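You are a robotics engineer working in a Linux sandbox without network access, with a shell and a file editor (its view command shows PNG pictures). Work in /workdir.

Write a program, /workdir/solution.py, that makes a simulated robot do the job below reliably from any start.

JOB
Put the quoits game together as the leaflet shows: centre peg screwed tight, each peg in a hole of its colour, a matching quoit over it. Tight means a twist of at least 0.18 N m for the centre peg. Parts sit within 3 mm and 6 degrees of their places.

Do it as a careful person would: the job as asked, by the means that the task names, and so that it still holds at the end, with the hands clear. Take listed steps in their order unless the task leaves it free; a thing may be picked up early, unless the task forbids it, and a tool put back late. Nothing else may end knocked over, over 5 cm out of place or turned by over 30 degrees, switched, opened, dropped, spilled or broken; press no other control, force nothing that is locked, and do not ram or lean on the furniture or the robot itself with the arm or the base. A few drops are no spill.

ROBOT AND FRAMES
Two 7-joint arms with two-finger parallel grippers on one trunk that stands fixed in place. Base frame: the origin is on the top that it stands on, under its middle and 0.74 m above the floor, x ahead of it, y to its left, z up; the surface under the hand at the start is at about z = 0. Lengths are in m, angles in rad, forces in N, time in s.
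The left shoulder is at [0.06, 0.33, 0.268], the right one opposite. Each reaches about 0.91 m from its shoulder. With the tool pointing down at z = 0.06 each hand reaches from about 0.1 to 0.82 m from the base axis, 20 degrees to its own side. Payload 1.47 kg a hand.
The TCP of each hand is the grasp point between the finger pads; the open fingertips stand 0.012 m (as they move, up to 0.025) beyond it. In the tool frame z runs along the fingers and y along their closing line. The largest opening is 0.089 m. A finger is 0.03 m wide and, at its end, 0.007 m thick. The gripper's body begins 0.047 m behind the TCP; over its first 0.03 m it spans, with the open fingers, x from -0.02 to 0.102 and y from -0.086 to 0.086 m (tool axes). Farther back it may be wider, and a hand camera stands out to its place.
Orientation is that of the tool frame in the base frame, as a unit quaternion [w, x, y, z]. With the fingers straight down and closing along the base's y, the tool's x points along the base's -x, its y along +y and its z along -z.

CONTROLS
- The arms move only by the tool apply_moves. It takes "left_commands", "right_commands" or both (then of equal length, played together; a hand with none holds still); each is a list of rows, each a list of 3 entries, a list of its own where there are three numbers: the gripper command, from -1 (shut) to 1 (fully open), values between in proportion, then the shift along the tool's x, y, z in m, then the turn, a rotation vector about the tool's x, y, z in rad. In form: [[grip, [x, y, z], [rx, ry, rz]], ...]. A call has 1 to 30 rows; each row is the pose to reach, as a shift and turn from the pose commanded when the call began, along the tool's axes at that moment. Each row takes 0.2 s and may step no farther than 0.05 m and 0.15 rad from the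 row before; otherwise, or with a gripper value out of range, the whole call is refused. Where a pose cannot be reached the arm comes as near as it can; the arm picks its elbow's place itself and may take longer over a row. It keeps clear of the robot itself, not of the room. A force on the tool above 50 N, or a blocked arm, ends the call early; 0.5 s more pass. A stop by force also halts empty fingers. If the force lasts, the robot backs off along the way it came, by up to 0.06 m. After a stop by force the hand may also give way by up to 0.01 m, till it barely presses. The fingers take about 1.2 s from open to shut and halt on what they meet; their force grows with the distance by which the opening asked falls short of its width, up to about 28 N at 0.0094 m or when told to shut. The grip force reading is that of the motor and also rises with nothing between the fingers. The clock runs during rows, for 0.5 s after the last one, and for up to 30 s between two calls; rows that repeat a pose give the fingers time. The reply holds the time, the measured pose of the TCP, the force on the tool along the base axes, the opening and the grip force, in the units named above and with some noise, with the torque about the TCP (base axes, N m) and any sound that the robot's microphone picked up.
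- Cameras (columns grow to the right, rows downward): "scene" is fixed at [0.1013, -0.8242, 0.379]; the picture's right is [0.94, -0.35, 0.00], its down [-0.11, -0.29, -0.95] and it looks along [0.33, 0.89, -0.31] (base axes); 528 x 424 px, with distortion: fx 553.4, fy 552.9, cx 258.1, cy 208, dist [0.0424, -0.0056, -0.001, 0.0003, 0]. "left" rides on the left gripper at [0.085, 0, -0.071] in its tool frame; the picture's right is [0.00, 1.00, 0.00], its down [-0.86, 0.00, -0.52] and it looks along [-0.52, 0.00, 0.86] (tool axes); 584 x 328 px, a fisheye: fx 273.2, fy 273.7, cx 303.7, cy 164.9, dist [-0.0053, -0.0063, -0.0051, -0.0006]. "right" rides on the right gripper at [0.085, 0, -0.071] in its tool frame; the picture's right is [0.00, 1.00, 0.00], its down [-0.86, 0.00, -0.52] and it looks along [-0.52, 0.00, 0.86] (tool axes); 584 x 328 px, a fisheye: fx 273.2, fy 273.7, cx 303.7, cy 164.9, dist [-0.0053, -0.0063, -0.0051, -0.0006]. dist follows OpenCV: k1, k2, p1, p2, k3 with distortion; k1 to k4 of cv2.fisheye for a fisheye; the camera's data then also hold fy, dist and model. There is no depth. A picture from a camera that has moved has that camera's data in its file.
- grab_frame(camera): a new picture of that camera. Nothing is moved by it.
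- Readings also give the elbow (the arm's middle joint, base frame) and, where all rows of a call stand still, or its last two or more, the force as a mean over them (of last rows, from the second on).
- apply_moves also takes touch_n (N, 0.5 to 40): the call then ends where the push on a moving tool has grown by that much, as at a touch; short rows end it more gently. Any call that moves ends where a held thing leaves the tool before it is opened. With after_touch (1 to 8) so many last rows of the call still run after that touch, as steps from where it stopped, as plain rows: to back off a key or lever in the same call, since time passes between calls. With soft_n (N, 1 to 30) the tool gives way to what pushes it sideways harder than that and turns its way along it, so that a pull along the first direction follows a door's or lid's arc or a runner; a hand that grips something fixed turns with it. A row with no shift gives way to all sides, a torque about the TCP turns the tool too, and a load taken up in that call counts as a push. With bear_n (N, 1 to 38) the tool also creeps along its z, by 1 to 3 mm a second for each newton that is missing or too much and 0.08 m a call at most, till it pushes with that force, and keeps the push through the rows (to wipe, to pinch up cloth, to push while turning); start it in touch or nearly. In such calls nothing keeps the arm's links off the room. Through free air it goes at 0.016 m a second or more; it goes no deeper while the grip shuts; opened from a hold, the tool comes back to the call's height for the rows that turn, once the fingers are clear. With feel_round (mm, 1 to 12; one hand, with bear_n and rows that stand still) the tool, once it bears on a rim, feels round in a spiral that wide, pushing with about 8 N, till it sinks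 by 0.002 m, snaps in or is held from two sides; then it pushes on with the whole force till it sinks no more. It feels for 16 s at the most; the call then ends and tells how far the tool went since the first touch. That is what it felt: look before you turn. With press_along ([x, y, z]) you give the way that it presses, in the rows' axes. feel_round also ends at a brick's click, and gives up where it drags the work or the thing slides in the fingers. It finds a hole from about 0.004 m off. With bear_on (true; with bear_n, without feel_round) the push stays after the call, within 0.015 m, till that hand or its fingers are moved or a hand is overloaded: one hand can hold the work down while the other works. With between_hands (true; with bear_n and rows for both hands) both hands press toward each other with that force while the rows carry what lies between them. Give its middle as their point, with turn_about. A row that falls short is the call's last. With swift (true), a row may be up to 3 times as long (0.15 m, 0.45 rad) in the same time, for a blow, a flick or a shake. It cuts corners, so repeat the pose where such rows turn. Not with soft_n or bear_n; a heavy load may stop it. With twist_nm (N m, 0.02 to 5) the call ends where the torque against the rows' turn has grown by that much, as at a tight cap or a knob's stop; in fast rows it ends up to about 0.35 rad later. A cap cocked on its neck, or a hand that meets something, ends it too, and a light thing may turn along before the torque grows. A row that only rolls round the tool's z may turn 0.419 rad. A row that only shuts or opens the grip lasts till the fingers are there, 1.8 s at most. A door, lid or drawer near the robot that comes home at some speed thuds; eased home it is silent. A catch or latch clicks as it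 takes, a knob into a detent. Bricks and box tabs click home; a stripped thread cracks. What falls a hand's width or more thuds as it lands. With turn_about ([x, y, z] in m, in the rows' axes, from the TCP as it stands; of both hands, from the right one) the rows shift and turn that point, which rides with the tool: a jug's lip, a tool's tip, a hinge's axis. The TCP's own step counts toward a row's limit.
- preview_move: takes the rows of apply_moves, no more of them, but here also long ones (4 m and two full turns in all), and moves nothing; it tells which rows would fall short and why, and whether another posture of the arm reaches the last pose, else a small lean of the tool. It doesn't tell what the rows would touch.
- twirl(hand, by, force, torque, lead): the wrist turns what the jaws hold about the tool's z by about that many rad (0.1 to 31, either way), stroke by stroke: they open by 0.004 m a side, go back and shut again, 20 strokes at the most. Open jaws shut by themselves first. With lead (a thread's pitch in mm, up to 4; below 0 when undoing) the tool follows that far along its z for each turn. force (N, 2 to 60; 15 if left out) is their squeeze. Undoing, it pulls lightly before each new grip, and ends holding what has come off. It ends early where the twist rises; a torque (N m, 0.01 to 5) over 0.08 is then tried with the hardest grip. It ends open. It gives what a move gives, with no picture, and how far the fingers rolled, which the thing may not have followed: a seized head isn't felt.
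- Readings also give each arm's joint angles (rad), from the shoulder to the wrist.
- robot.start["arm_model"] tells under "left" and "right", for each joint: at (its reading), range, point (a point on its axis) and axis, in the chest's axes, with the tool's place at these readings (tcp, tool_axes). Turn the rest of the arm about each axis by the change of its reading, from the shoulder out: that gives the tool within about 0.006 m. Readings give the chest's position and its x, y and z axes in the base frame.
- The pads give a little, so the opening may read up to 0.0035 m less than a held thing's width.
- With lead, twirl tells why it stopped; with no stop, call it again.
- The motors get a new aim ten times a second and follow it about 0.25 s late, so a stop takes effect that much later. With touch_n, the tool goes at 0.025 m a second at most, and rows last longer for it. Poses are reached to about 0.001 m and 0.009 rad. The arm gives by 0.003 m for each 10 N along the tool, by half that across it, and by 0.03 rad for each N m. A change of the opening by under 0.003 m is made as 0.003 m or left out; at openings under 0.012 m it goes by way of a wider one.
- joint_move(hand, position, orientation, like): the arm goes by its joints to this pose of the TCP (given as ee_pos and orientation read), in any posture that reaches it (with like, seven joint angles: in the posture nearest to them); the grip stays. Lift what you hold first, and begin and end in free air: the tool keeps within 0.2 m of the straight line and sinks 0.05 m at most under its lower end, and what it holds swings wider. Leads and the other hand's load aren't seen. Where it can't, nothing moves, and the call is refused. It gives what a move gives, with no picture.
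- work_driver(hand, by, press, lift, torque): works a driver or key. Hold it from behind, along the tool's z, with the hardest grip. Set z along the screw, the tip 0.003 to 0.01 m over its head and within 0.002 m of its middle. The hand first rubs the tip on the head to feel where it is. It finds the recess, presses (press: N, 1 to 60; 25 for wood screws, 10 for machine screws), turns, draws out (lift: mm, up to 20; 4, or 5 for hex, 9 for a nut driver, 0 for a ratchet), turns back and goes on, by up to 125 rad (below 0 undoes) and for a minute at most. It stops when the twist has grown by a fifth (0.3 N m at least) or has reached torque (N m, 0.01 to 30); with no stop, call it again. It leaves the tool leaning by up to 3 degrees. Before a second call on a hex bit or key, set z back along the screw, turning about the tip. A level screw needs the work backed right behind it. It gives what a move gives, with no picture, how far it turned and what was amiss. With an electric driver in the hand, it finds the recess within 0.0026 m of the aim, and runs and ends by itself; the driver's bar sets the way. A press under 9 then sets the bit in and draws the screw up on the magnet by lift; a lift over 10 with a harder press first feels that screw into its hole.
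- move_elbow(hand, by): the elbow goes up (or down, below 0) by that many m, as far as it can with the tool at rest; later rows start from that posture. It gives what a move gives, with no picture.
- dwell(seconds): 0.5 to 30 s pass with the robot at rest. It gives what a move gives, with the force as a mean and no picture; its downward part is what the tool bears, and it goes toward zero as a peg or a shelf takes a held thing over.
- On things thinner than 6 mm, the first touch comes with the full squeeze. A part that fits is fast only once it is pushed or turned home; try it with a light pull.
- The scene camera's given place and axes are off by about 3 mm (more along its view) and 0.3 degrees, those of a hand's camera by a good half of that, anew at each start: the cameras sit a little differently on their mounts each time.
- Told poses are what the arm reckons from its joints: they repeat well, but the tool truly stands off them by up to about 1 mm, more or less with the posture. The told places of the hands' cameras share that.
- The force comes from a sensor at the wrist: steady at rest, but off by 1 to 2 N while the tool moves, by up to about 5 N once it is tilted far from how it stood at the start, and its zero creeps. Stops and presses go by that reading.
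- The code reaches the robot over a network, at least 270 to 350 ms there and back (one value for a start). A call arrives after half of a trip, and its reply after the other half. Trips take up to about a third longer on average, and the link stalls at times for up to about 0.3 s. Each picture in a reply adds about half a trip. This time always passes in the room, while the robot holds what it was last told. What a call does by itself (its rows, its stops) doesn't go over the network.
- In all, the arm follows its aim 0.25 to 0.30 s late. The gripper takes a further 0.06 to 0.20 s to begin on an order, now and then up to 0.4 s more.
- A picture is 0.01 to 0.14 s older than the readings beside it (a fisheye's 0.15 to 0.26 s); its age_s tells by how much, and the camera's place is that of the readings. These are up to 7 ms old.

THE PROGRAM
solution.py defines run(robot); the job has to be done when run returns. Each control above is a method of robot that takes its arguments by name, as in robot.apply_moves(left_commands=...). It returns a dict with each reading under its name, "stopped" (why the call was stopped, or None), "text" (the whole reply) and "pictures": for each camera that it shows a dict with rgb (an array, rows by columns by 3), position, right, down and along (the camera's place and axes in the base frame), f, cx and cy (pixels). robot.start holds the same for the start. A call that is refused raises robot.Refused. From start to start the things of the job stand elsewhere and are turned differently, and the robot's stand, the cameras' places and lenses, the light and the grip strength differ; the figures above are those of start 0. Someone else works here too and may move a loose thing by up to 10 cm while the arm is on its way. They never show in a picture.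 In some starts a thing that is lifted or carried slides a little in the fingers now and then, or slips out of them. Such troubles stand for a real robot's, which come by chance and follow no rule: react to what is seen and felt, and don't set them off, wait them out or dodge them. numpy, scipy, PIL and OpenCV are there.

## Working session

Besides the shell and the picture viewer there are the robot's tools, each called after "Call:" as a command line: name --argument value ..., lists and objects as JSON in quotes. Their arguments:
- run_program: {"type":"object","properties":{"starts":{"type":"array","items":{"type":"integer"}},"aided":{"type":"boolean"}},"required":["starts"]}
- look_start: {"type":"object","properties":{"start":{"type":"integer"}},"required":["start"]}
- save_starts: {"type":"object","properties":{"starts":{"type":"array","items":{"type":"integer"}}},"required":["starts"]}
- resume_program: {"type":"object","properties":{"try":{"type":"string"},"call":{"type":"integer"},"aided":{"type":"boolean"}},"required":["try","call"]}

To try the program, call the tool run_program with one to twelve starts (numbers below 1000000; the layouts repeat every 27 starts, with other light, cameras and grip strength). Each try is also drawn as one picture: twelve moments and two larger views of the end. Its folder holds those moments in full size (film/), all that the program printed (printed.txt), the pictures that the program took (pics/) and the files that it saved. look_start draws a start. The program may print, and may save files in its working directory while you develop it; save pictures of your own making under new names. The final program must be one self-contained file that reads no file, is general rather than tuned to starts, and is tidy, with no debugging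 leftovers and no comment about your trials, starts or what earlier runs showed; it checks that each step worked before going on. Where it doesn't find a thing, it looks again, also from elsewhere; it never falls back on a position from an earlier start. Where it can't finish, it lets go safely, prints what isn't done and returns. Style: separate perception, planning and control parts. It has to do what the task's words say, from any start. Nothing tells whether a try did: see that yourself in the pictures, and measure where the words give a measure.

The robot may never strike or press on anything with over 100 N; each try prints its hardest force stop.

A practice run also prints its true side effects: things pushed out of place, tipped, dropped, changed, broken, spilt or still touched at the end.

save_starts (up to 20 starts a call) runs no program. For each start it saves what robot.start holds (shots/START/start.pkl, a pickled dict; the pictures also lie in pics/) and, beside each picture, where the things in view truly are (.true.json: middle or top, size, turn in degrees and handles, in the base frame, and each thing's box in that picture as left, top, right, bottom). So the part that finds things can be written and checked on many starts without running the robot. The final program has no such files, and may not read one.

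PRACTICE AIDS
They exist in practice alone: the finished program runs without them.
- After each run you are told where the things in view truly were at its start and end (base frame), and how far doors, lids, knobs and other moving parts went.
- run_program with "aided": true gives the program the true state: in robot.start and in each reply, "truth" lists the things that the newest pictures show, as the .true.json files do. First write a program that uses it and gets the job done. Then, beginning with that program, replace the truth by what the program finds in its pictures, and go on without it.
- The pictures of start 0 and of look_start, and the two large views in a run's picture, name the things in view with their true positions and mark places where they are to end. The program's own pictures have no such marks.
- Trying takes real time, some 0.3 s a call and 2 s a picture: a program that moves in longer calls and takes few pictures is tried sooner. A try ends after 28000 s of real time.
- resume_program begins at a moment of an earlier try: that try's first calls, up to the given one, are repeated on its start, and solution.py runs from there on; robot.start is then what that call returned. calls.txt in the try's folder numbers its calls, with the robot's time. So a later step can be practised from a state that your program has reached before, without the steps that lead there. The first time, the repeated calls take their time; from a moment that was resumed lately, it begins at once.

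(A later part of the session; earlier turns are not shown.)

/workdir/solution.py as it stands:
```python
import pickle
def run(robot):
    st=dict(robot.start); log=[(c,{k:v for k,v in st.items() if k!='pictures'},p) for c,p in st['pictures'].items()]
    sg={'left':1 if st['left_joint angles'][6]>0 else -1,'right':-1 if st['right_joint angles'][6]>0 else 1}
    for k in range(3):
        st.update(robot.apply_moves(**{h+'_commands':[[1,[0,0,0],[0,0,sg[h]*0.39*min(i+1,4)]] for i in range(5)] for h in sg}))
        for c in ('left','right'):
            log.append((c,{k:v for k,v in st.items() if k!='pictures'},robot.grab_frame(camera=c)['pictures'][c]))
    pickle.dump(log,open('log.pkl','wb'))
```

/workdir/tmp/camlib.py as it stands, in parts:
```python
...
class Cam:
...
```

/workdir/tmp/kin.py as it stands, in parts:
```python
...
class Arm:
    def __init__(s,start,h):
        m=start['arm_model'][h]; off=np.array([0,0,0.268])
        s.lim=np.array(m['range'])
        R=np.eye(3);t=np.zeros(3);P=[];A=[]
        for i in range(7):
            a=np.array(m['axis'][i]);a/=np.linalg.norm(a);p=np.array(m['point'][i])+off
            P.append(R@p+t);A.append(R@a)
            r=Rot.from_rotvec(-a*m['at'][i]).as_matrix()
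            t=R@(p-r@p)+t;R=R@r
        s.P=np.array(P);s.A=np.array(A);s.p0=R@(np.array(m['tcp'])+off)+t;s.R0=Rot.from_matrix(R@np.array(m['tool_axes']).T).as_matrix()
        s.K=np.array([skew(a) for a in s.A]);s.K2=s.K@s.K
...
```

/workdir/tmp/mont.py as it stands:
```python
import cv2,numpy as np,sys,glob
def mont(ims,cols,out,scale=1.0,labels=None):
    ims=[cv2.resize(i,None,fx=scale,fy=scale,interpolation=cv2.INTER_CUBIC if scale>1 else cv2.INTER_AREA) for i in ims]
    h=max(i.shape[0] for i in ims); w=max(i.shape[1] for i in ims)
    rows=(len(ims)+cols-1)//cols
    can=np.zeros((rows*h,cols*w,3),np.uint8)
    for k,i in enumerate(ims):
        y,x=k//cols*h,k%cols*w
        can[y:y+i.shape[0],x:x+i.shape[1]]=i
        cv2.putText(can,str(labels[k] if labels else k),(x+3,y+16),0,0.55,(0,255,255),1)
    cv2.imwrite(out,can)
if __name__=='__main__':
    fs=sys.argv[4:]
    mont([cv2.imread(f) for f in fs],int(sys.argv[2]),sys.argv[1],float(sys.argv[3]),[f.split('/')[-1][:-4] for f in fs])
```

View /workdir/tmp/a.png

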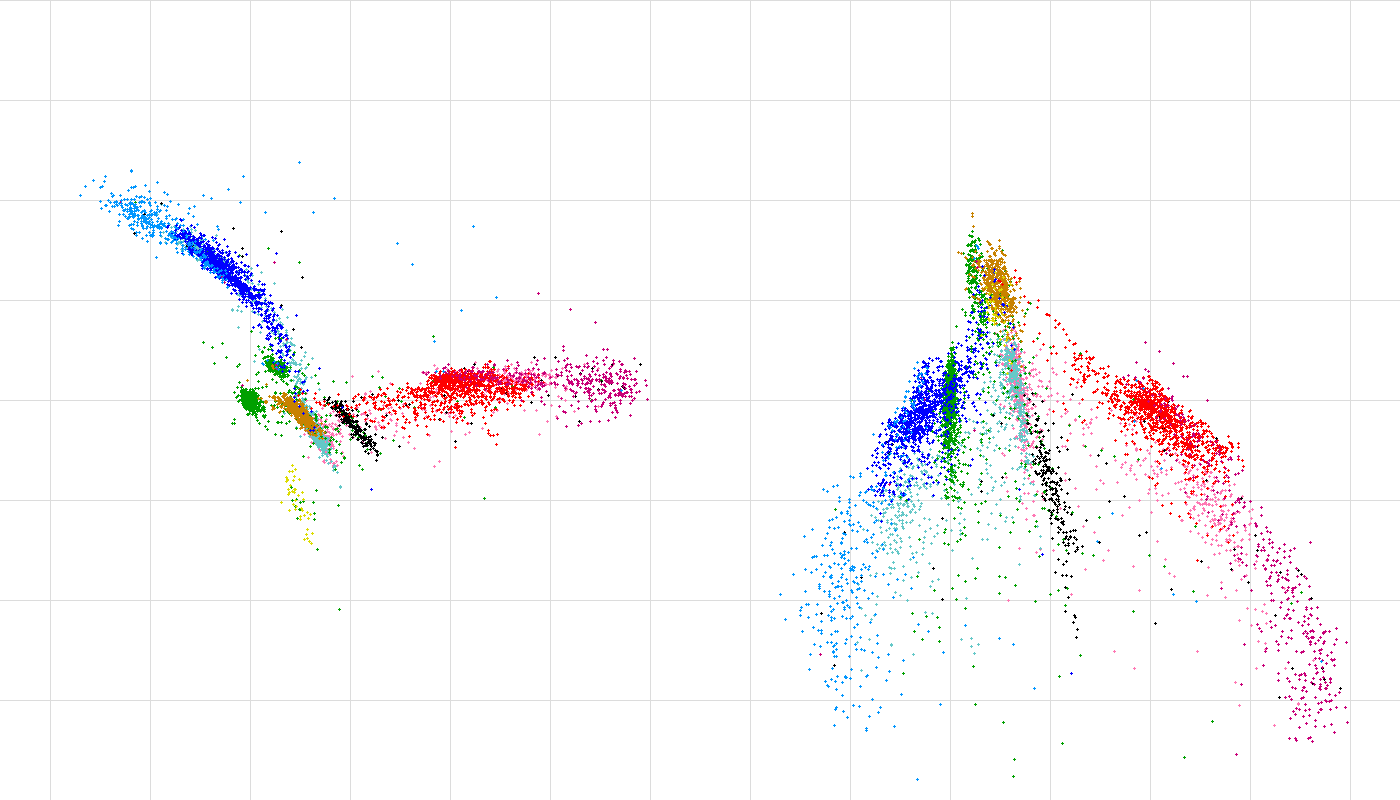

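```bash
cd /workdir
cat > build.sh <<'E'
#!/bin/bash
# concatenates the modules; "./build.sh dev" appends the practice harness
cd /workdir
python3 - "$@" <<'P'
import sys,glob
parts=[open(f).read().strip('\n') for f in sorted(glob.glob('src/[0-9]*.py'))]
text='\n\n\n'.join(parts)+'\n'
open('tmp/sol.py','w').write(text)
if len(sys.argv)>1:
    for extra in sys.argv[1:]:
        if extra!='final': text+='\n\n'+open(f'tmp/{extra}.py').read()
    open('solution.py','w').write(text)
P
E
chmod +x build.sh
cat > src/00_head.py <<'E'
"""Assembles the quoits game with two arms and their hand cameras.

The file has four parts:
  MODELS      sizes of the game's parts, and the arms' kinematics and shapes
  PERCEPTION  colours, search for the parts and the room, exact poses from edges
  PLANNING    clearances, postures, paths, grasps and the place to build on
  CONTROL     moves, checked steps and the order of the job

Lengths are in m, angles in rad, forces in N. A pose is a 4 x 4 matrix, in the
base frame unless its name says otherwise.
"""
from dataclasses import dataclass, field

import cv2
import numpy as np
from scipy import ndimage
from scipy.spatial.transform import Rotation

HANDS = ("left", "right")
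UP = np.array([0.0, 0.0, 1.0])


class Trouble(Exception):
    """A step could not be done, or did not work."""


# =============================================================================
# MODELS
# =============================================================================

def wrap(angle, period=2 * np.pi):
    return (angle + period / 2) % period - period / 2


def unit(vector):
    return vector / (np.linalg.norm(vector, axis=-1, keepdims=True) + 1e-12)


def shift(x=0.0, y=0.0, z=0.0):
    pose = np.eye(4)
    pose[:3, 3] = x, y, z
    return pose


def turn(x=0.0, y=0.0, z=0.0):
    pose = np.eye(4)
    pose[:3, :3] = Rotation.from_rotvec([x, y, z]).as_matrix()
    return pose


def flat_pose(x, y, yaw=0.0, z=0.0):
    return shift(x, y, z) @ turn(z=yaw)


def inverse(pose):
    return np.linalg.inv(pose)


def carry(pose, points):
    """Points given in a pose's frame, in the frame that the pose is given in."""
    return np.asarray(points, float) @ pose[:3, :3].T + pose[:3, 3]


def rotvec(pose):
    return Rotation.from_matrix(pose[..., :3, :3]).as_rotvec()


def heading(pose):
    return np.arctan2(pose[1, 0], pose[0, 0])


def lean(pose):
    """Angle between a pose's z and the vertical."""
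    return np.arccos(np.clip(pose[2, 2], -1, 1))


def apart(pose, other):
    """Distance between two poses, seen from above."""
    return np.hypot(*(pose[:2, 3] - other[:2, 3]))


def circle(radius, z=0.0, count=24, x=0.0):
    angles = np.arange(count) * 2 * np.pi / count
    return np.c_[x + radius * np.cos(angles), radius * np.sin(angles), np.full(count, z)]


def lattice(xs, ys, zs):
    return np.stack(np.meshgrid(xs, ys, zs, indexing="ij"), -1).reshape(-1, 3).astype(float)


def balls(points, radius):
    """Spheres as rows of x, y, z and radius."""
    points = np.atleast_2d(points)
    return np.c_[points, np.full(len(points), radius)]
E
cat > src/10_arm.py <<'E'
# ---- The robot --------------------------------------------------------------

FULL_GAP = 0.0887
TOOL_DOWN = np.diag([1.0, -1.0, -1.0, 1.0])
JOINT_AXES = np.array([[0, 0, 1], [0, 1, 0]] * 3 + [[0, 0, 1]], float)
# Capsules round the links, with all joints at zero and seen from the shoulder:
# number of joints before the link, its two ends, radius.
LINK_CAPSULES = (
    (0, (0, 0, -0.24), (0, 0, -0.12), 0.056),
    (1, (0, 0, -0.09), (0, 0.06, -0.02), 0.058),
    (1, (0, 0.03, 0), (0, 0.085, 0), 0.056),
    (2, (0, -0.02, 0), (0, 0, 0.18), 0.057),
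    (3, (0, 0, 0.2), (0.0525, -0.05, 0.28), 0.05),
    (3, (0.0525, -0.03, 0.293), (0.0525, -0.08, 0.293), 0.048),
    (4, (0.0525, 0.02, 0.293), (-0.02, 0.01, 0.38), 0.05),
    (4, (-0.025, 0, 0.41), (-0.025, 0, 0.48), 0.047),
    (5, (-0.025, 0.01, 0.52), (-0.025, 0.055, 0.6355), 0.045),
    (6, (-0.025, -0.02, 0.6355), (-0.101, 0, 0.64), 0.046),
    (6, (-0.101, 0, 0.6), (-0.101, 0, 0.72), 0.046),
)


def tool_down(yaw, pitch=0.0):
    """Fingers down with the camera toward `yaw`, then tilted so that the camera's side rises."""
    return turn(z=yaw) @ TOOL_DOWN @ turn(y=pitch)


def finger_reach(gap):
    """How far the fingertips stand beyond the TCP; the linkage lengthens as it shuts."""
    return np.sqrt(0.055 ** 2 - (0.0355 - (FULL_GAP - gap) / 2) ** 2) - 0.030


def hand_balls(gap):
    """Spheres round the gripper at this opening, in the tool frame."""
    pad, tip = gap / 2, finger_reach(gap)
    knuckle = np.array([0, pad + 0.012, tip - 0.041])
    joint = np.array([0, pad + 0.046, tip - 0.068])
    finger = np.vstack([
        balls(lattice([-0.012, -0.004, 0.004, 0.012], [pad + 0.0035], [tip - 0.004]), 0.0045),
        balls(lattice([-0.009, 0.009], [pad + 0.0065], [tip - 0.016, tip - 0.03]), 0.008),
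        balls([knuckle, (knuckle + [0, 0.02, -0.055]) / 2], 0.013),
        balls(np.linspace(knuckle, joint, 4)[1:], 0.01),
        balls((joint + [0, 0.04, -0.1]) / 2, 0.012)])
    return np.vstack([
        finger, finger * [1, -1, 1, 1],
        balls(lattice([0], [-0.034, 0, 0.034], [-0.069]), 0.024),
        balls(lattice([0], [-0.02, 0.02], [-0.1, -0.14]), 0.04),
        balls([-0.04, 0, -0.1], 0.026),
        balls([0.055, 0, -0.11], 0.024),
        balls([0.093, 0, -0.083], 0.03)])


class Arm:
    """Kinematics and shape of one arm; all methods work on stacks of postures."""

    def __init__(self, start, hand):
        model = start["arm_model"][hand]
        chest = np.eye(4)
        chest[:3, :3], chest[:3, 3] = np.transpose(start["chest axes"]), start["chest position"]
        self.limits = np.array(model["range"])
        points, axes, undo = [], [], chest
        for point, axis, angle in zip(model["point"], model["axis"], model["at"]):
            axis = unit(np.array(axis))
            points.append(carry(undo, point))
            axes.append(undo[:3, :3] @ axis)
            undo = undo @ shift(*point) @ turn(*(-angle * axis)) @ inverse(shift(*point))
        tool = shift(*model["tcp"])
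        tool[:3, :3] = Rotation.from_matrix(np.transpose(model["tool_axes"])).as_matrix()
        self.points, self.axes, self.rest_tool = np.array(points), np.array(axes), undo @ tool
        self.signs = np.sign(np.sum(self.axes * JOINT_AXES, axis=1))
        self.shoulder = np.r_[self.points[0, :2], self.points[1, 2]]
        in_plane = np.array([1.0, 0.0, 1.0])
        self.upper_arm = (self.points[3] - self.shoulder) * in_plane
        self.forearm = (self.points[5] - self.points[3]) * in_plane
        self.wrist_to_tcp = (self.rest_tool[:3, 3] - self.points[5]) * in_plane
        self.cross = np.array([np.cross(np.eye(3), axis) for axis in self.axes])
        links, spheres = [], []
        for link, a, b, radius in LINK_CAPSULES:
            count = int(np.linalg.norm(np.subtract(a, b)) / 0.045) + 2
            links += [link] * count
            spheres.append(balls(np.linspace(a, b, count) + self.shoulder, radius))
        self.ball_link, self.link_balls = np.array(links), np.vstack(spheres)

    def frames(self, postures):
        """Motion of the base and of each link away from the zero posture."""
        angles = np.atleast_2d(postures)[..., None, None]
        steps = np.zeros((len(angles), 7, 4, 4))
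        steps[..., :3, :3] = np.eye(3) + np.sin(angles) * self.cross + (1 - np.cos(angles)) * (self.cross @ self.cross)
        steps[..., :3, 3] = self.points - (steps[..., :3, :3] @ self.points[..., None])[..., 0]
        steps[..., 3, 3] = 1
        frames = np.tile(np.eye(4), (len(angles), 8, 1, 1))
        for joint in range(7):
            frames[:, joint + 1] = frames[:, joint] @ steps[:, joint]
        return frames

    def tool(self, postures):
        return self.frames(postures)[:, 7] @ self.rest_tool

    def spheres(self, postures, tool_balls):
        """Centres and radii of the links' spheres, followed by those that ride on the tool."""
        frames = self.frames(postures)
        links, tool = frames[:, self.ball_link], frames[:, 7] @ self.rest_tool
        on_links = (links[..., :3, :3] @ self.link_balls[:, :3, None])[..., 0] + links[..., :3, 3]
        on_tool = tool_balls[:, :3] @ tool[:, :3, :3].transpose(0, 2, 1) + tool[:, None, :3, 3]
        return np.concatenate([on_links, on_tool], axis=1), np.r_[self.link_balls[:, 3], tool_balls[:, 3]]

    def follow(self, postures, targets, rounds=12):
        """Postures at the target poses with the least joint motion, and what is still missing."""
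        postures = np.array(np.atleast_2d(postures), float)
        for _ in range(rounds):
            frames = self.frames(postures)
            tool = frames[:, 7] @ self.rest_tool
            error = np.hstack([targets[..., :3, 3] - tool[:, :3, 3],
                               0.3 * rotvec(targets[..., :3, :3] @ tool[:, :3, :3].transpose(0, 2, 1))])
            if np.abs(error).max() < 2e-4:
                break
            axes = (frames[:, :7, :3, :3] @ self.axes[..., None])[..., 0]
            points = (frames[:, :7, :3, :3] @ self.points[..., None])[..., 0] + frames[:, :7, :3, 3]
            jacobian = np.concatenate([np.cross(axes, tool[:, None, :3, 3] - points), 0.3 * axes], axis=2)
            normal = jacobian.transpose(0, 2, 1) @ jacobian + 1e-4 * np.eye(6)
            step = (jacobian @ np.linalg.solve(normal, error[..., None]))[..., 0]
            postures += step * np.minimum(1, 0.25 / (np.abs(step).max(axis=1, keepdims=True) + 1e-9))
        return postures, np.linalg.norm(error, axis=1)

    def _reach_wrist(self, poses, twist, roll):
        """Joints 1, 2 and 4 for given joints 3 and 7, and by how much the wrist's axes then fail to meet."""
        axes = poses[..., :3, :3] @ self.rest_tool[:3, :3].T
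        cos, sin = np.cos(roll)[..., None], np.sin(roll)[..., None]
        x6, y6 = axes[..., 0] * cos - axes[..., 1] * sin, axes[..., 0] * sin + axes[..., 1] * cos
        wrist = poses[..., :3, 3] - self.shoulder - x6 * self.wrist_to_tcp[0] - axes[..., 2] * self.wrist_to_tcp[2]
        (ux, _, uz), (fx, _, fz) = self.upper_arm, self.forearm
        upper, fore = np.hypot(ux, uz), np.hypot(fx, fz)
        bend = (np.sum(wrist ** 2, axis=-1) - upper ** 2 - fore ** 2) / (2 * upper * fore)
        q4 = np.arccos(np.clip(bend, -1, 1)) + np.arctan2(ux, uz) - np.arctan2(fx, fz)
        out, high = ux + fx * np.cos(q4) + fz * np.sin(q4), uz - fx * np.sin(q4) + fz * np.cos(q4)
        span = np.hypot(out * np.cos(twist), high)
        polar = np.arccos(np.clip(wrist[..., 2] / span, -1, 1))
        q2 = polar - np.arctan2(out * np.cos(twist), high)
        q1 = np.arctan2(wrist[..., 1], wrist[..., 0]) - np.arctan2(out * np.sin(twist), span * np.sin(polar))
        x, y, z = np.sin(q4) * np.cos(twist), np.sin(q4) * np.sin(twist), np.cos(q4)
        x, z = x * np.cos(q2) + z * np.sin(q2), z * np.cos(q2) - x * np.sin(q2)
        z5 = np.stack([x * np.cos(q1) - y * np.sin(q1), x * np.sin(q1) + y * np.cos(q1), z], axis=-1)
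        return q1, q2, q4, np.sum(z5 * y6, axis=-1)

    def postures(self, poses, twists=(0.0,)):
        """Elbow-up postures that reach the poses, and for each the index of its pose."""
        poses, twists, rolls = np.asarray(poses), np.asarray(twists), np.linspace(-np.pi, np.pi, 37)
        miss = self._reach_wrist(poses[:, None, None], twists[None, :, None], rolls[None, None, :])[3]
        index, which, cell = np.nonzero(miss[..., :-1] * miss[..., 1:] < 0)
        if not len(index):
            return np.zeros((0, 7)), index
        before, after = miss[index, which, cell], miss[index, which, cell + 1]
        roll = rolls[cell] + (rolls[1] - rolls[0]) * before / (before - after)
        q1, q2, q4, _ = self._reach_wrist(poses[index], twists[which], roll)
        found = np.c_[wrap(q1), q2, twists[which], q4, 0 * q1, 0 * q1, roll]
        rest = (self.frames(found * self.signs)[:, 4, :3, :3].transpose(0, 2, 1) @ poses[index, :3, :3]
                @ self.rest_tool[:3, :3].T @ Rotation.from_euler("z", -roll[:, None]).as_matrix())
        found[:, 4], found[:, 5] = np.arctan2(-rest[:, 0, 1], rest[:, 1, 1]), np.arctan2(-rest[:, 2, 0], rest[:, 2, 2])
        found *= self.signs
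        near = np.linalg.norm(self.tool(found)[:, :3, 3] - poses[index, :3, 3], axis=1) < 0.01
        good = near & self.within_limits(found)
        return found[good], index[good]

    def within_limits(self, postures, margin=0.1):
        return np.all((postures > self.limits[:, 0] + margin) & (postures < self.limits[:, 1] - margin), axis=-1)
E
./build.sh; cat > tmp/t1.py <<'E'
import sys,pickle,time; sys.path.insert(0,'tmp')
from sol import *
st=pickle.load(open('shots/0/start.pkl','rb'))
for h in HANDS:
    a=Arm(st,h); print(a.signs,a.shoulder.round(4),a.upper_arm.round(4),a.forearm.round(4),a.wrist_to_tcp.round(4),len(a.link_balls)); print(a.points.round(3).tolist())
    rng=np.random.default_rng(0)
    P=np.array([shift(*rng.uniform([-.2,-.6,0.02],[.7,.6,.2]))@tool_down(rng.uniform(-3,3),rng.choice([0,.8])) for _ in range(200)])
    t=time.time(); q,i=a.postures(P,(0,.5,-.5,1,-1)); print(time.time()-t,len(q),len(set(i)))
    T=a.tool(q); print(np.abs(T-P[i]).max(axis=(1,2)).max(), np.percentile(np.linalg.norm(T[:,:3,3]-P[i,:3,3],axis=1),[50,90,99]))
# does the controller follow least joint motion?
import glob
for f in ['runs/004_start0/log.pkl','runs/006_start0/log.pkl','runs/009_start0/log.pkl']:
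    L=pickle.load(open(f,'rb'))
    for e0,e1 in zip(L,L[1:]):
        for h in HANDS:
            a=Arm(st,h);q0=np.array(e0[1][h+'_joint angles']);q1=np.array(e1[1][h+'_joint angles'])
            if 0.15<np.abs(q0-q1).max()<0.9:
                q,_=a.follow(q0,a.tool(q1),40); print(h[0],(q1-q0).round(2),'err',(q[0]-q1).round(2))
E
python3 tmp/t1.py | cut -c1-200 | head -40
```

```text
[-1.  1. -1.  1. -1.  1. -1.] [0.0599 0.3299 0.268 ] [ 0.0525 -0.      0.293 ] [-0.0776 -0.      0.3424] [-0.0761 -0.      0.2468] 42
[[0.06, 0.33, 0.268], [0.06, 0.33, 0.268], [0.06, 0.33, 0.561], [0.112, 0.33, 0.561], [0.035, 0.33, 0.903], [0.035, 0.33, 0.903], [-0.041, 0.33, 1.0]]
0.018263816833496094 965 153
0.027236538357391704 [0.00011999 0.00024121 0.00205251]
[1. 1. 1. 1. 1. 1. 1.] [ 0.0597 -0.3301  0.268 ] [ 0.0525 -0.      0.293 ] [-0.0775 -0.      0.3424] [-0.076  -0.      0.2467] 42
[[0.06, -0.33, 0.268], [0.06, -0.33, 0.268], [0.06, -0.33, 0.561], [0.112, -0.33, 0.561], [0.035, -0.33, 0.903], [0.035, -0.33, 0.903], [-0.041, -0.33, 1.0]]
0.011640548706054688 857 136
0.046381144344808514 [0.00025508 0.00038842 0.00723099]
r [ 0.02  0.19 -0.03  0.07 -0.12 -0.24  0.08] err [ 0. -0. -0.  0.  0. -0. -0.]
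r [ 0.16  0.28 -0.01 -0.39 -0.1   0.13  0.17] err [-0.  0.  0.  0. -0. -0.  0.]
r [-0.32 -0.49  0.    0.72  0.22 -0.26 -0.42] err [-0.04  0.    0.04  0.   -0.01 -0.    0.  ]
r [-0.01  0.48  0.04 -0.81  0.19  0.73 -0.1 ] err [ 0.02 -0.   -0.02 -0.    0.01  0.   -0.01]
r [ 0.2  -0.01  0.    0.01  0.01 -0.02  0.21] err [ 0.   -0.01 -0.    0.    0.   -0.   -0.  ]
r [-0.15 -0.07  0.24 -0.06  0.16  0.17 -0.09] err [ 0.   -0.03 -0.01  0.    0.03 -0.02 -0.02]
r [ 0.46  0.8   0.13 -0.06 -0.31  0.78 -0.88] err [-0.36 -0.59 -0.13  0.05  0.21 -0.6  -0.2 ]
l [ 0.21  0.    0.4   0.46  0.22 -0.51  0.38] err [-0.02 -0.01  0.02 -0.    0.01  0.   -0.01]
l [-0.11  0.3   0.15  0.1  -0.17 -0.38  0.15] err [-0.02 -0.    0.02  0.    0.01  0.   -0.01]
l [ 0.1  -0.37 -0.17 -0.15  0.18  0.48 -0.17] err [-0.02 -0.01  0.02 -0.    0.01  0.   -0.01]
l [ 0.22 -0.57 -0.22  0.4   0.08  0.22 -0.12] err [-0.01 -0.    0.01 -0.    0.01  0.   -0.01]
l [ 0.15 -0.25  0.4  -0.11  0.4   0.28  0.29] err [ 0.14  0.14 -0.08  0.02 -0.1  -0.13  0.11]
l [-0.18 -0.35  0.14 -0.02  0.2   0.27  0.09] err [ 0.18  0.27 -0.05  0.03 -0.13 -0.26  0.15]
r [-0.11 -0.47 -0.28  0.4   0.03  0.07 -0.47] err [-0.07 -0.    0.08 -0.    0.04  0.   -0.03]
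l [-0.03 -0.22  0.02 -0.05 -0.01  0.26 -0.02] err [ 0.03 -0.   -0.03  0.    0.01 -0.   -0.01]
l [-0.28 -0.29  0.25 -0.04 -0.33  0.26  0.44] err [-0.01  0.01  0.01 -0.    0.01  0.01 -0.01]
l [-0.21 -0.49 -0.02 -0.03 -0.6   0.32  0.58] err [ 0.05 -0.01 -0.05  0.   -0.02 -0.02  0.02]
l [ 0.4   0.37  0.14 -0.28 -0.84 -0.08 -0.77] err [-0.12 -0.    0.12  0.    0.03  0.   -0.02]
l [-0.01  0.15  0.01  0.1   0.01 -0.24 -0.  ] err [ 0.01  0.   -0.01  0.   -0.   -0.    0.  ]
l [-0.01 -0.16  0.01 -0.1   0.    0.25  0.  ] err [ 0.01  0.   -0.01  0.   -0.   -0.    0.  ]
l [ 0.49  0.54  0.   -0.54  0.01  0.   -0.3 ] err [-0.21  0.01  0.23 -0.   -0.1   0.    0.07]
r [ 0.04  0.3   0.08 -0.12 -0.02 -0.19  0.49] err [-0.01 -0.    0.01  0.   -0.   -0.    0.  ]
r [-0.48 -0.16 -0.12  0.38  0.01 -0.22  0.61] err [ 0.17 -0.   -0.17  0.   -0.02 -0.    0.01]
r [-0.   -0.22  0.   -0.12  0.    0.34 -0.  ] err [ 0. -0. -0.  0. -0. -0.  0.]
r [ 0.29  0.2  -0.01 -0.07  0.01 -0.12  0.26] err [-0.18 -0.    0.18 -0.    0.02  0.   -0.01]
r [-0.    0.13  0.    0.02  0.   -0.16  0.  ] err [ 0.  0. -0.  0.  0. -0. -0.]
r [-0.01 -0.29  0.01 -0.14  0.    0.43 -0.  ] err [ 0.01  0.   -0.01  0.   -0.   -0.    0.  ]
r [-0.2  -0.33  0.25 -0.1  -0.08  0.36  0.31] err [-0.  0.  0. -0.  0.  0. -0.]
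r [-0.04 -0.17  0.05 -0.13  0.04  0.3   0.07] err [ 0.01 -0.   -0.02 -0.    0.01  0.   -0.01]
```

```bash
cd /workdir; cat > tmp/ov.py <<'E'
import sys,pickle,time; sys.path.insert(0,'tmp')
from sol import *
from camlib import Cam
from mont import mont
st0=pickle.load(open('shots/0/start.pkl','rb')); arms={h:Arm(st0,h) for h in HANDS}
def ov(c,st,p):
    cam=Cam(p); im=p['rgb'][...,::-1].copy(); H,W=im.shape[:2]
    rays=cam.rays(np.stack(np.meshgrid(np.arange(W),np.arange(H)),-1))
    for h in HANDS:
        C,r=arms[h].spheres(st[h+'_joint angles'],hand_balls(st[h+'_finger_gap'])); C=C[0]-cam.p
        d=np.linalg.norm(C,axis=1); ok=d>r*1.1
        link=np.r_[arms[h].ball_link,[7]*(len(r)-len(arms[h].ball_link))]
        for l in range(8):
            k=ok&(link==l)
            if not k.any(): continue
            m=((rays@(C[k]/d[k,None]).T)>np.sqrt(1-(r[k]/d[k])**2)).any(-1).astype(np.uint8)
            cs,_=cv2.findContours(m,cv2.RETR_LIST,cv2.CHAIN_APPROX_NONE)
            cv2.drawContours(im,cs,-1,[(0,0,255),(0,200,0),(255,0,0),(255,0,255)][l%4],1)
    return im
if __name__=='__main__':
    ims=[]
    for k in map(int,sys.argv[1:]):
        st=pickle.load(open(f'shots/{k}/start.pkl','rb')); ims.append(ov('scene',st,st['pictures']['scene']))
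    for s,i in ((11,4),(11,3),(16,3)):
        ims.append(ov(*pickle.load(open(f'runs/010_start{s}/log.pkl','rb'))[i]))
    mont(ims,3,'tmp/a.jpg',1.0)
E
python3 tmp/ov.py 11 16 8 3 19 24
```

```text
(no output)
```

View /workdir/tmp/a.jpg

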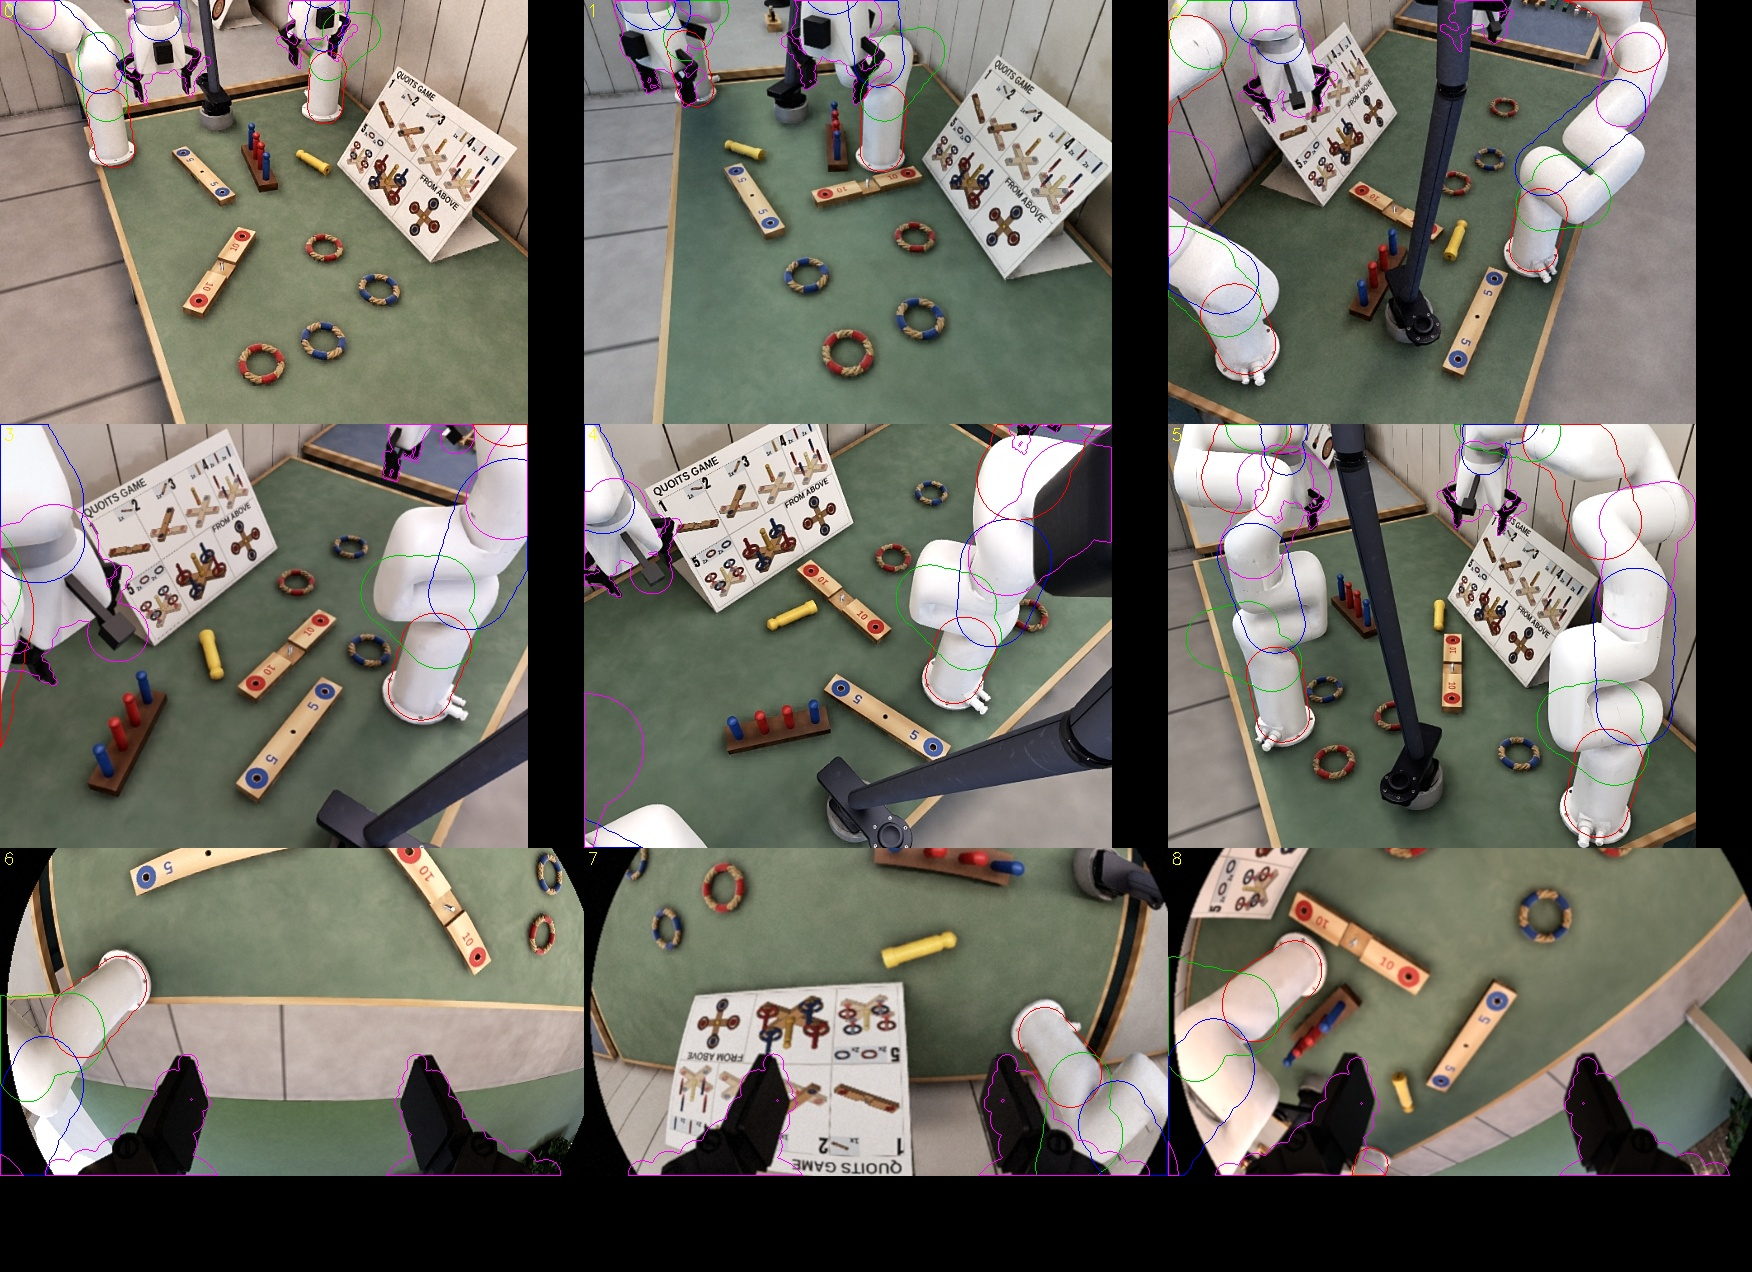

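```bash
cd /workdir; cat > tmp/body.py <<'E'
import pickle
def run(robot):
    st=dict(robot.start); log=[]; arms={h:Arm(st,h) for h in HANDS}
    def jm(h,q):
        q0=np.array(st[h+'_joint angles']); n=int(np.abs(q-q0).max()/0.6)+1
        for qq in np.linspace(q0,q,n+1)[1:]:
            T=arms[h].tool(qq)[0]; x,y,z,w=Rotation.from_matrix(T[:3,:3]).as_quat()
            t=st['time_s']
            st.update(robot.joint_move(hand=h,position=T[:3,3].tolist(),orientation=[w,x,y,z],like=qq.tolist())); print(round(st['time_s']-t,2),(np.array(st[h+'_joint angles'])-qq).round(2),st['stopped'])
    along=unit(np.array([-.25,-1,0.])); right=UP.copy(); down=np.cross(along,right)
    C=np.array([right,down,along]).T; M=np.array([[0,1,0],[-.857,0,-.515],[-.515,0,.857]]).T
    T=np.eye(4);T[:3,:3]=C@M.T;T[:3,3]=[.27,.25,.52]
    q,_=arms['left'].postures([T],(0,.5,-.5,1,-1)); print(q.round(2))
    jm('left',q[np.argmin(np.abs(q-st['left_joint angles']).sum(1))])
    for q1,q4 in ((0,1.2),(-1.4,1.2),(-2.9,1.2),(-.25,.6),(1.2,.6)):
        jm('right',np.array([q1,0.15,0,q4,0,.9,0]))
        log.append(('left',{k:v for k,v in st.items() if k!='pictures'},robot.grab_frame(camera='left')['pictures']['left']))
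    pickle.dump(log,open('log.pkl','wb'))
E
sed -i 's/spheres.append(balls(np.linspace(a, b, count) + self.shoulder, radius))/spheres.append(balls(np.linspace(a, b, count) * mirror + self.shoulder, radius))/; s/        links, spheres = \[\], \[\]/        links, spheres, mirror = [], [], [1, -np.sign(self.shoulder[1]), 1]/' src/10_arm.py; ./build.sh body
```

```text
(no output)
```

Call:
run_program --starts '[0]' --aided true

```text
start 0: the program ran to its end; ended at 46 s after 29 calls; force stops 0; side effects: none; picture: runs/011_start0/film.png
truly, at the start (base frame, m): lower bar middle [0.346, 0.04, 0.016], turned -93.0 degrees; upper bar middle [0.403, 0.347, 0.01], turned 69.0 degrees; blue peg middle [0.232, 0.422, 0.055], turned -77.0 degrees; blue quoit middle [0.226, -0.275, 0.007], turned -162.0 degrees; red peg middle [0.243, 0.373, 0.055], turned -77.0 degrees; red quoit middle [0.17, -0.075, 0.007], turned -144.0 degrees; red peg middle [0.254, 0.325, 0.055], turned -77.0 degrees; red quoit middle [0.455, -0.017, 0.007], turned -57.0 degrees; blue peg middle [0.265, 0.276, 0.055], turned -77.0 degrees; blue quoit middle [0.428, -0.267, 0.007], turned -28.0 degrees; centre peg middle [0.265, 0.09, 0.014], turned 81.0 degrees; leaflet middle [0.643, 0.04, 0.133], turned -89.0 degrees; peg holder middle [0.248, 0.349, 0.011], turned -77.0 degrees
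truly, at the end (base frame, m): lower bar middle [0.346, 0.04, 0.016], turned -93.0 degrees; upper bar middle [0.403, 0.347, 0.01], turned 69.0 degrees; blue peg middle [0.232, 0.422, 0.055], turned -77.0 degrees; blue quoit middle [0.226, -0.275, 0.007], turned -162.0 degrees; red peg middle [0.243, 0.373, 0.055], turned -77.0 degrees; red quoit middle [0.17, -0.075, 0.007], turned -144.0 degrees; red peg middle [0.254, 0.325, 0.055], turned -77.0 degrees; red quoit middle [0.455, -0.017, 0.007], turned -57.0 degrees; blue peg middle [0.265, 0.276, 0.055], turned -77.0 degrees; blue quoit middle [0.428, -0.267, 0.007], turned -28.0 degrees; centre peg middle [0.265, 0.09, 0.014], turned 81.0 degrees
[[-1.11 -0.91 -0.    2.58  1.46  2.38 -0.15]
 [ 0.05 -1.21 -0.5   2.64  1.09  1.46  0.09]]
1.6 [ 0.03  0.   -0.02  0.   -0.01 -0.01  0.01] None
1.7 [ 0.04 -0.   -0.03  0.   -0.01 -0.02  0.02] None
1.7 [ 0.05  0.   -0.03  0.   -0.01 -0.03  0.02] None
1.7 [ 0.07 -0.   -0.04  0.   -0.01 -0.04  0.02] None
1.7 [ 0.08 -0.01 -0.04  0.   -0.02 -0.06  0.01] None
1.7 [-0.01  0.    0.01 -0.01 -0.    0.01  0.  ] None
1.7 [ 0.03 -0.   -0.04 -0.    0.02  0.   -0.01] None
1.8 [ 0.   -0.   -0.01 -0.    0.    0.   -0.01] None
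1.8 [ 0.04 -0.   -0.05  0.01  0.02 -0.01 -0.01] None
1.7 [ 0.08  0.   -0.09 -0.    0.03  0.   -0.01] None
2.1 [ 0.06  0.   -0.08 -0.    0.03  0.   -0.02] None
1.6 [ 0.05 -0.   -0.06  0.01  0.02 -0.   -0.01] None
1.7 [ 0.05  0.   -0.07 -0.01  0.02  0.   -0.01] None
2.2 [ 0.05  0.   -0.07 -0.    0.03  0.   -0.02] None
2.5 [ 0.06  0.01 -0.07 -0.01  0.02  0.01 -0.01] None
1.7 [ 0.1   0.   -0.12 -0.01  0.04  0.01 -0.02] None
2.3 [ 0.04  0.   -0.04  0.    0.   -0.   -0.  ] None
1.7 [-0.07  0.    0.09 -0.   -0.03 -0.    0.01] None
1.8 [ 0.  0. -0.  0. -0. -0.  0.] None
1.7 [-0.13  0.    0.18 -0.   -0.06 -0.    0.02] None
1.8 [-0.04  0.03  0.06 -0.04 -0.03  0.02  0.01] None
3.1 [-0.14 -0.    0.21  0.01 -0.08 -0.    0.02] None
2.6 [-0.01 -0.01  0.02  0.02 -0.01 -0.01  0.  ] None
1.7 [-0.18  0.    0.26  0.   -0.1   0.    0.03] None
```

```bash
cd /workdir; cat > tmp/ov2.py <<'E'
import sys; sys.path.insert(0,'tmp')
from ov import *
L=pickle.load(open('runs/011_start0/log.pkl','rb'))
ims=[cv2.rotate(ov(*e),cv2.ROTATE_90_COUNTERCLOCKWISE)[40:500] for e in L]
mont(ims,3,'tmp/a.jpg',1.6)
E
python3 tmp/ov2.py
```

```text
(no output)
```

View /workdir/tmp/a.jpg

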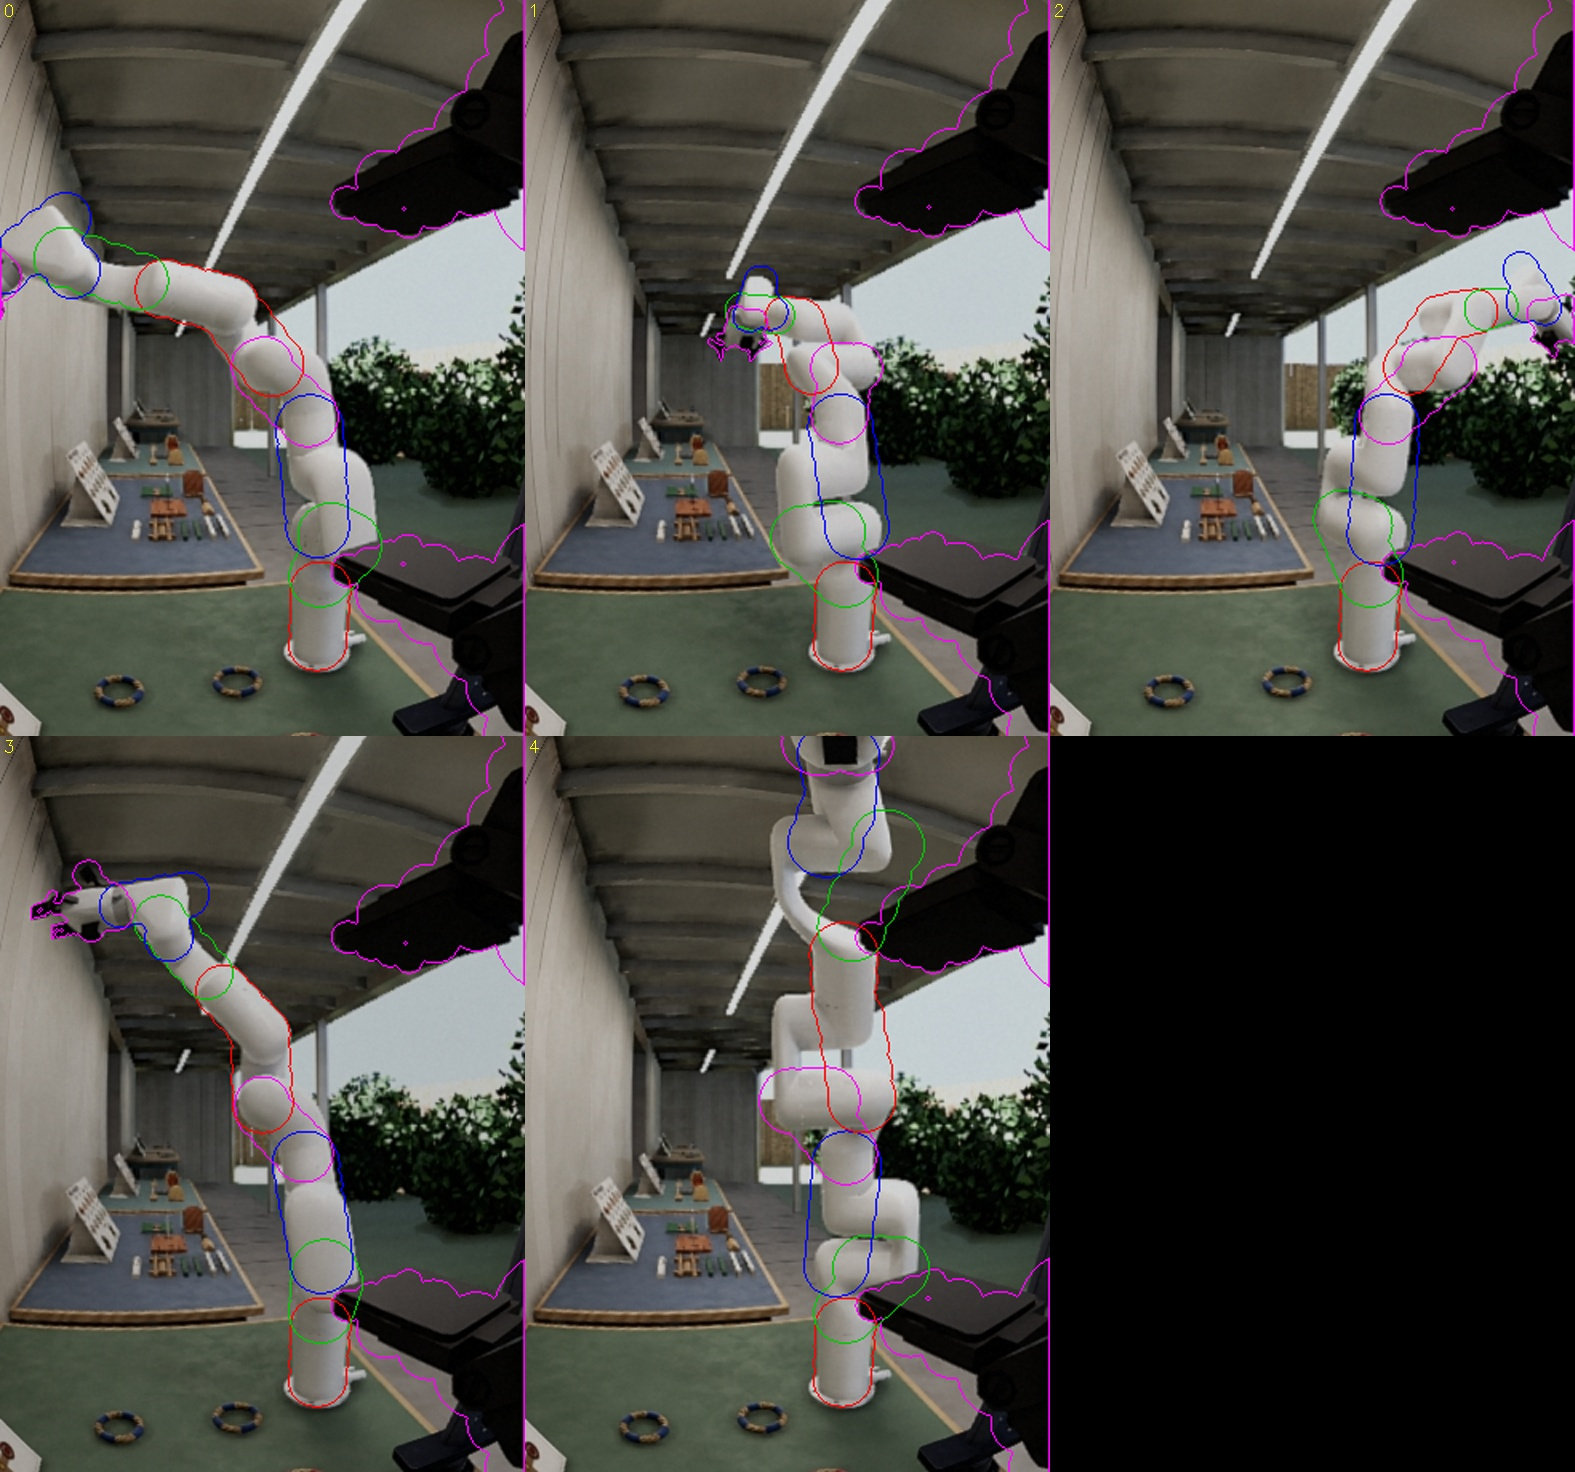

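```bash
cd /workdir; python3 - <<'E'
import re
s=open('src/10_arm.py').read()
a=s.index('LINK_CAPSULES = (');b=s.index('\n)\n',a)
s=s[:a]+'''LINK_CAPSULES = (
    (0, (0, 0, -0.245), (0, 0, -0.12), 0.056),
    (1, (0, 0, -0.08), (0, 0, -0.04), 0.054),
    (1, (0, -0.015, 0), (0, 0.03, 0), 0.057),
    (2, (0, 0.08, -0.005), (0, 0.08, 0.12), 0.054),
    (2, (0, 0.04, 0.115), (0, 0, 0.115), 0.054),
    (2, (0, 0, 0.155), (0, 0, 0.195), 0.05),
    (3, (0.02, 0.015, 0.235), (0.0525, 0.035, 0.293), 0.047),
    (3, (0.0525, 0, 0.293), (0.0525, -0.035, 0.293), 0.047),
    (4, (0.0525, -0.068, 0.293), (-0.025, -0.068, 0.385), 0.046),
    (4, (-0.025, -0.01, 0.385), (-0.025, 0, 0.49), 0.045),
    (5, (-0.025, -0.015, 0.525), (-0.025, -0.06, 0.58), 0.038),
    (5, (-0.025, -0.055, 0.615), (-0.025, -0.05, 0.64), 0.042),
    (6, (-0.025, 0.022, 0.6355), (-0.065, 0, 0.6355), 0.046),
    (6, (-0.101, 0, 0.63), (-0.101, 0, 0.72), 0.046),'''+s[b:]
s=s.replace('# Capsules round the links, with all joints at zero and seen from the shoulder:\n# number of joints before the link, its two ends, radius.','# Capsules round the right arm\'s links (the left arm is its mirror image), with all joints\n# at zero and seen from the shoulder: number of joints before the link, two ends, radius.')
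open('src/10_arm.py','w').write(s)
E
./build.sh; cat > tmp/ov2.py <<'E'
import sys; sys.path.insert(0,'tmp')
from ov import *
L=pickle.load(open('runs/011_start0/log.pkl','rb'))
ims=[cv2.rotate(ov(*L[i]),cv2.ROTATE_90_COUNTERCLOCKWISE)[40:464,:260] for i in (1,4)]
ims=[np.hstack(ims)]
for k in (24,8,10):
    st=pickle.load(open(f'shots/{k}/start.pkl','rb')); ims.append(ov('scene',st,st['pictures']['scene']))
mont(ims,2,'tmp/a.jpg',1.2)
E
python3 tmp/ov2.py
```

```text
(no output)
```

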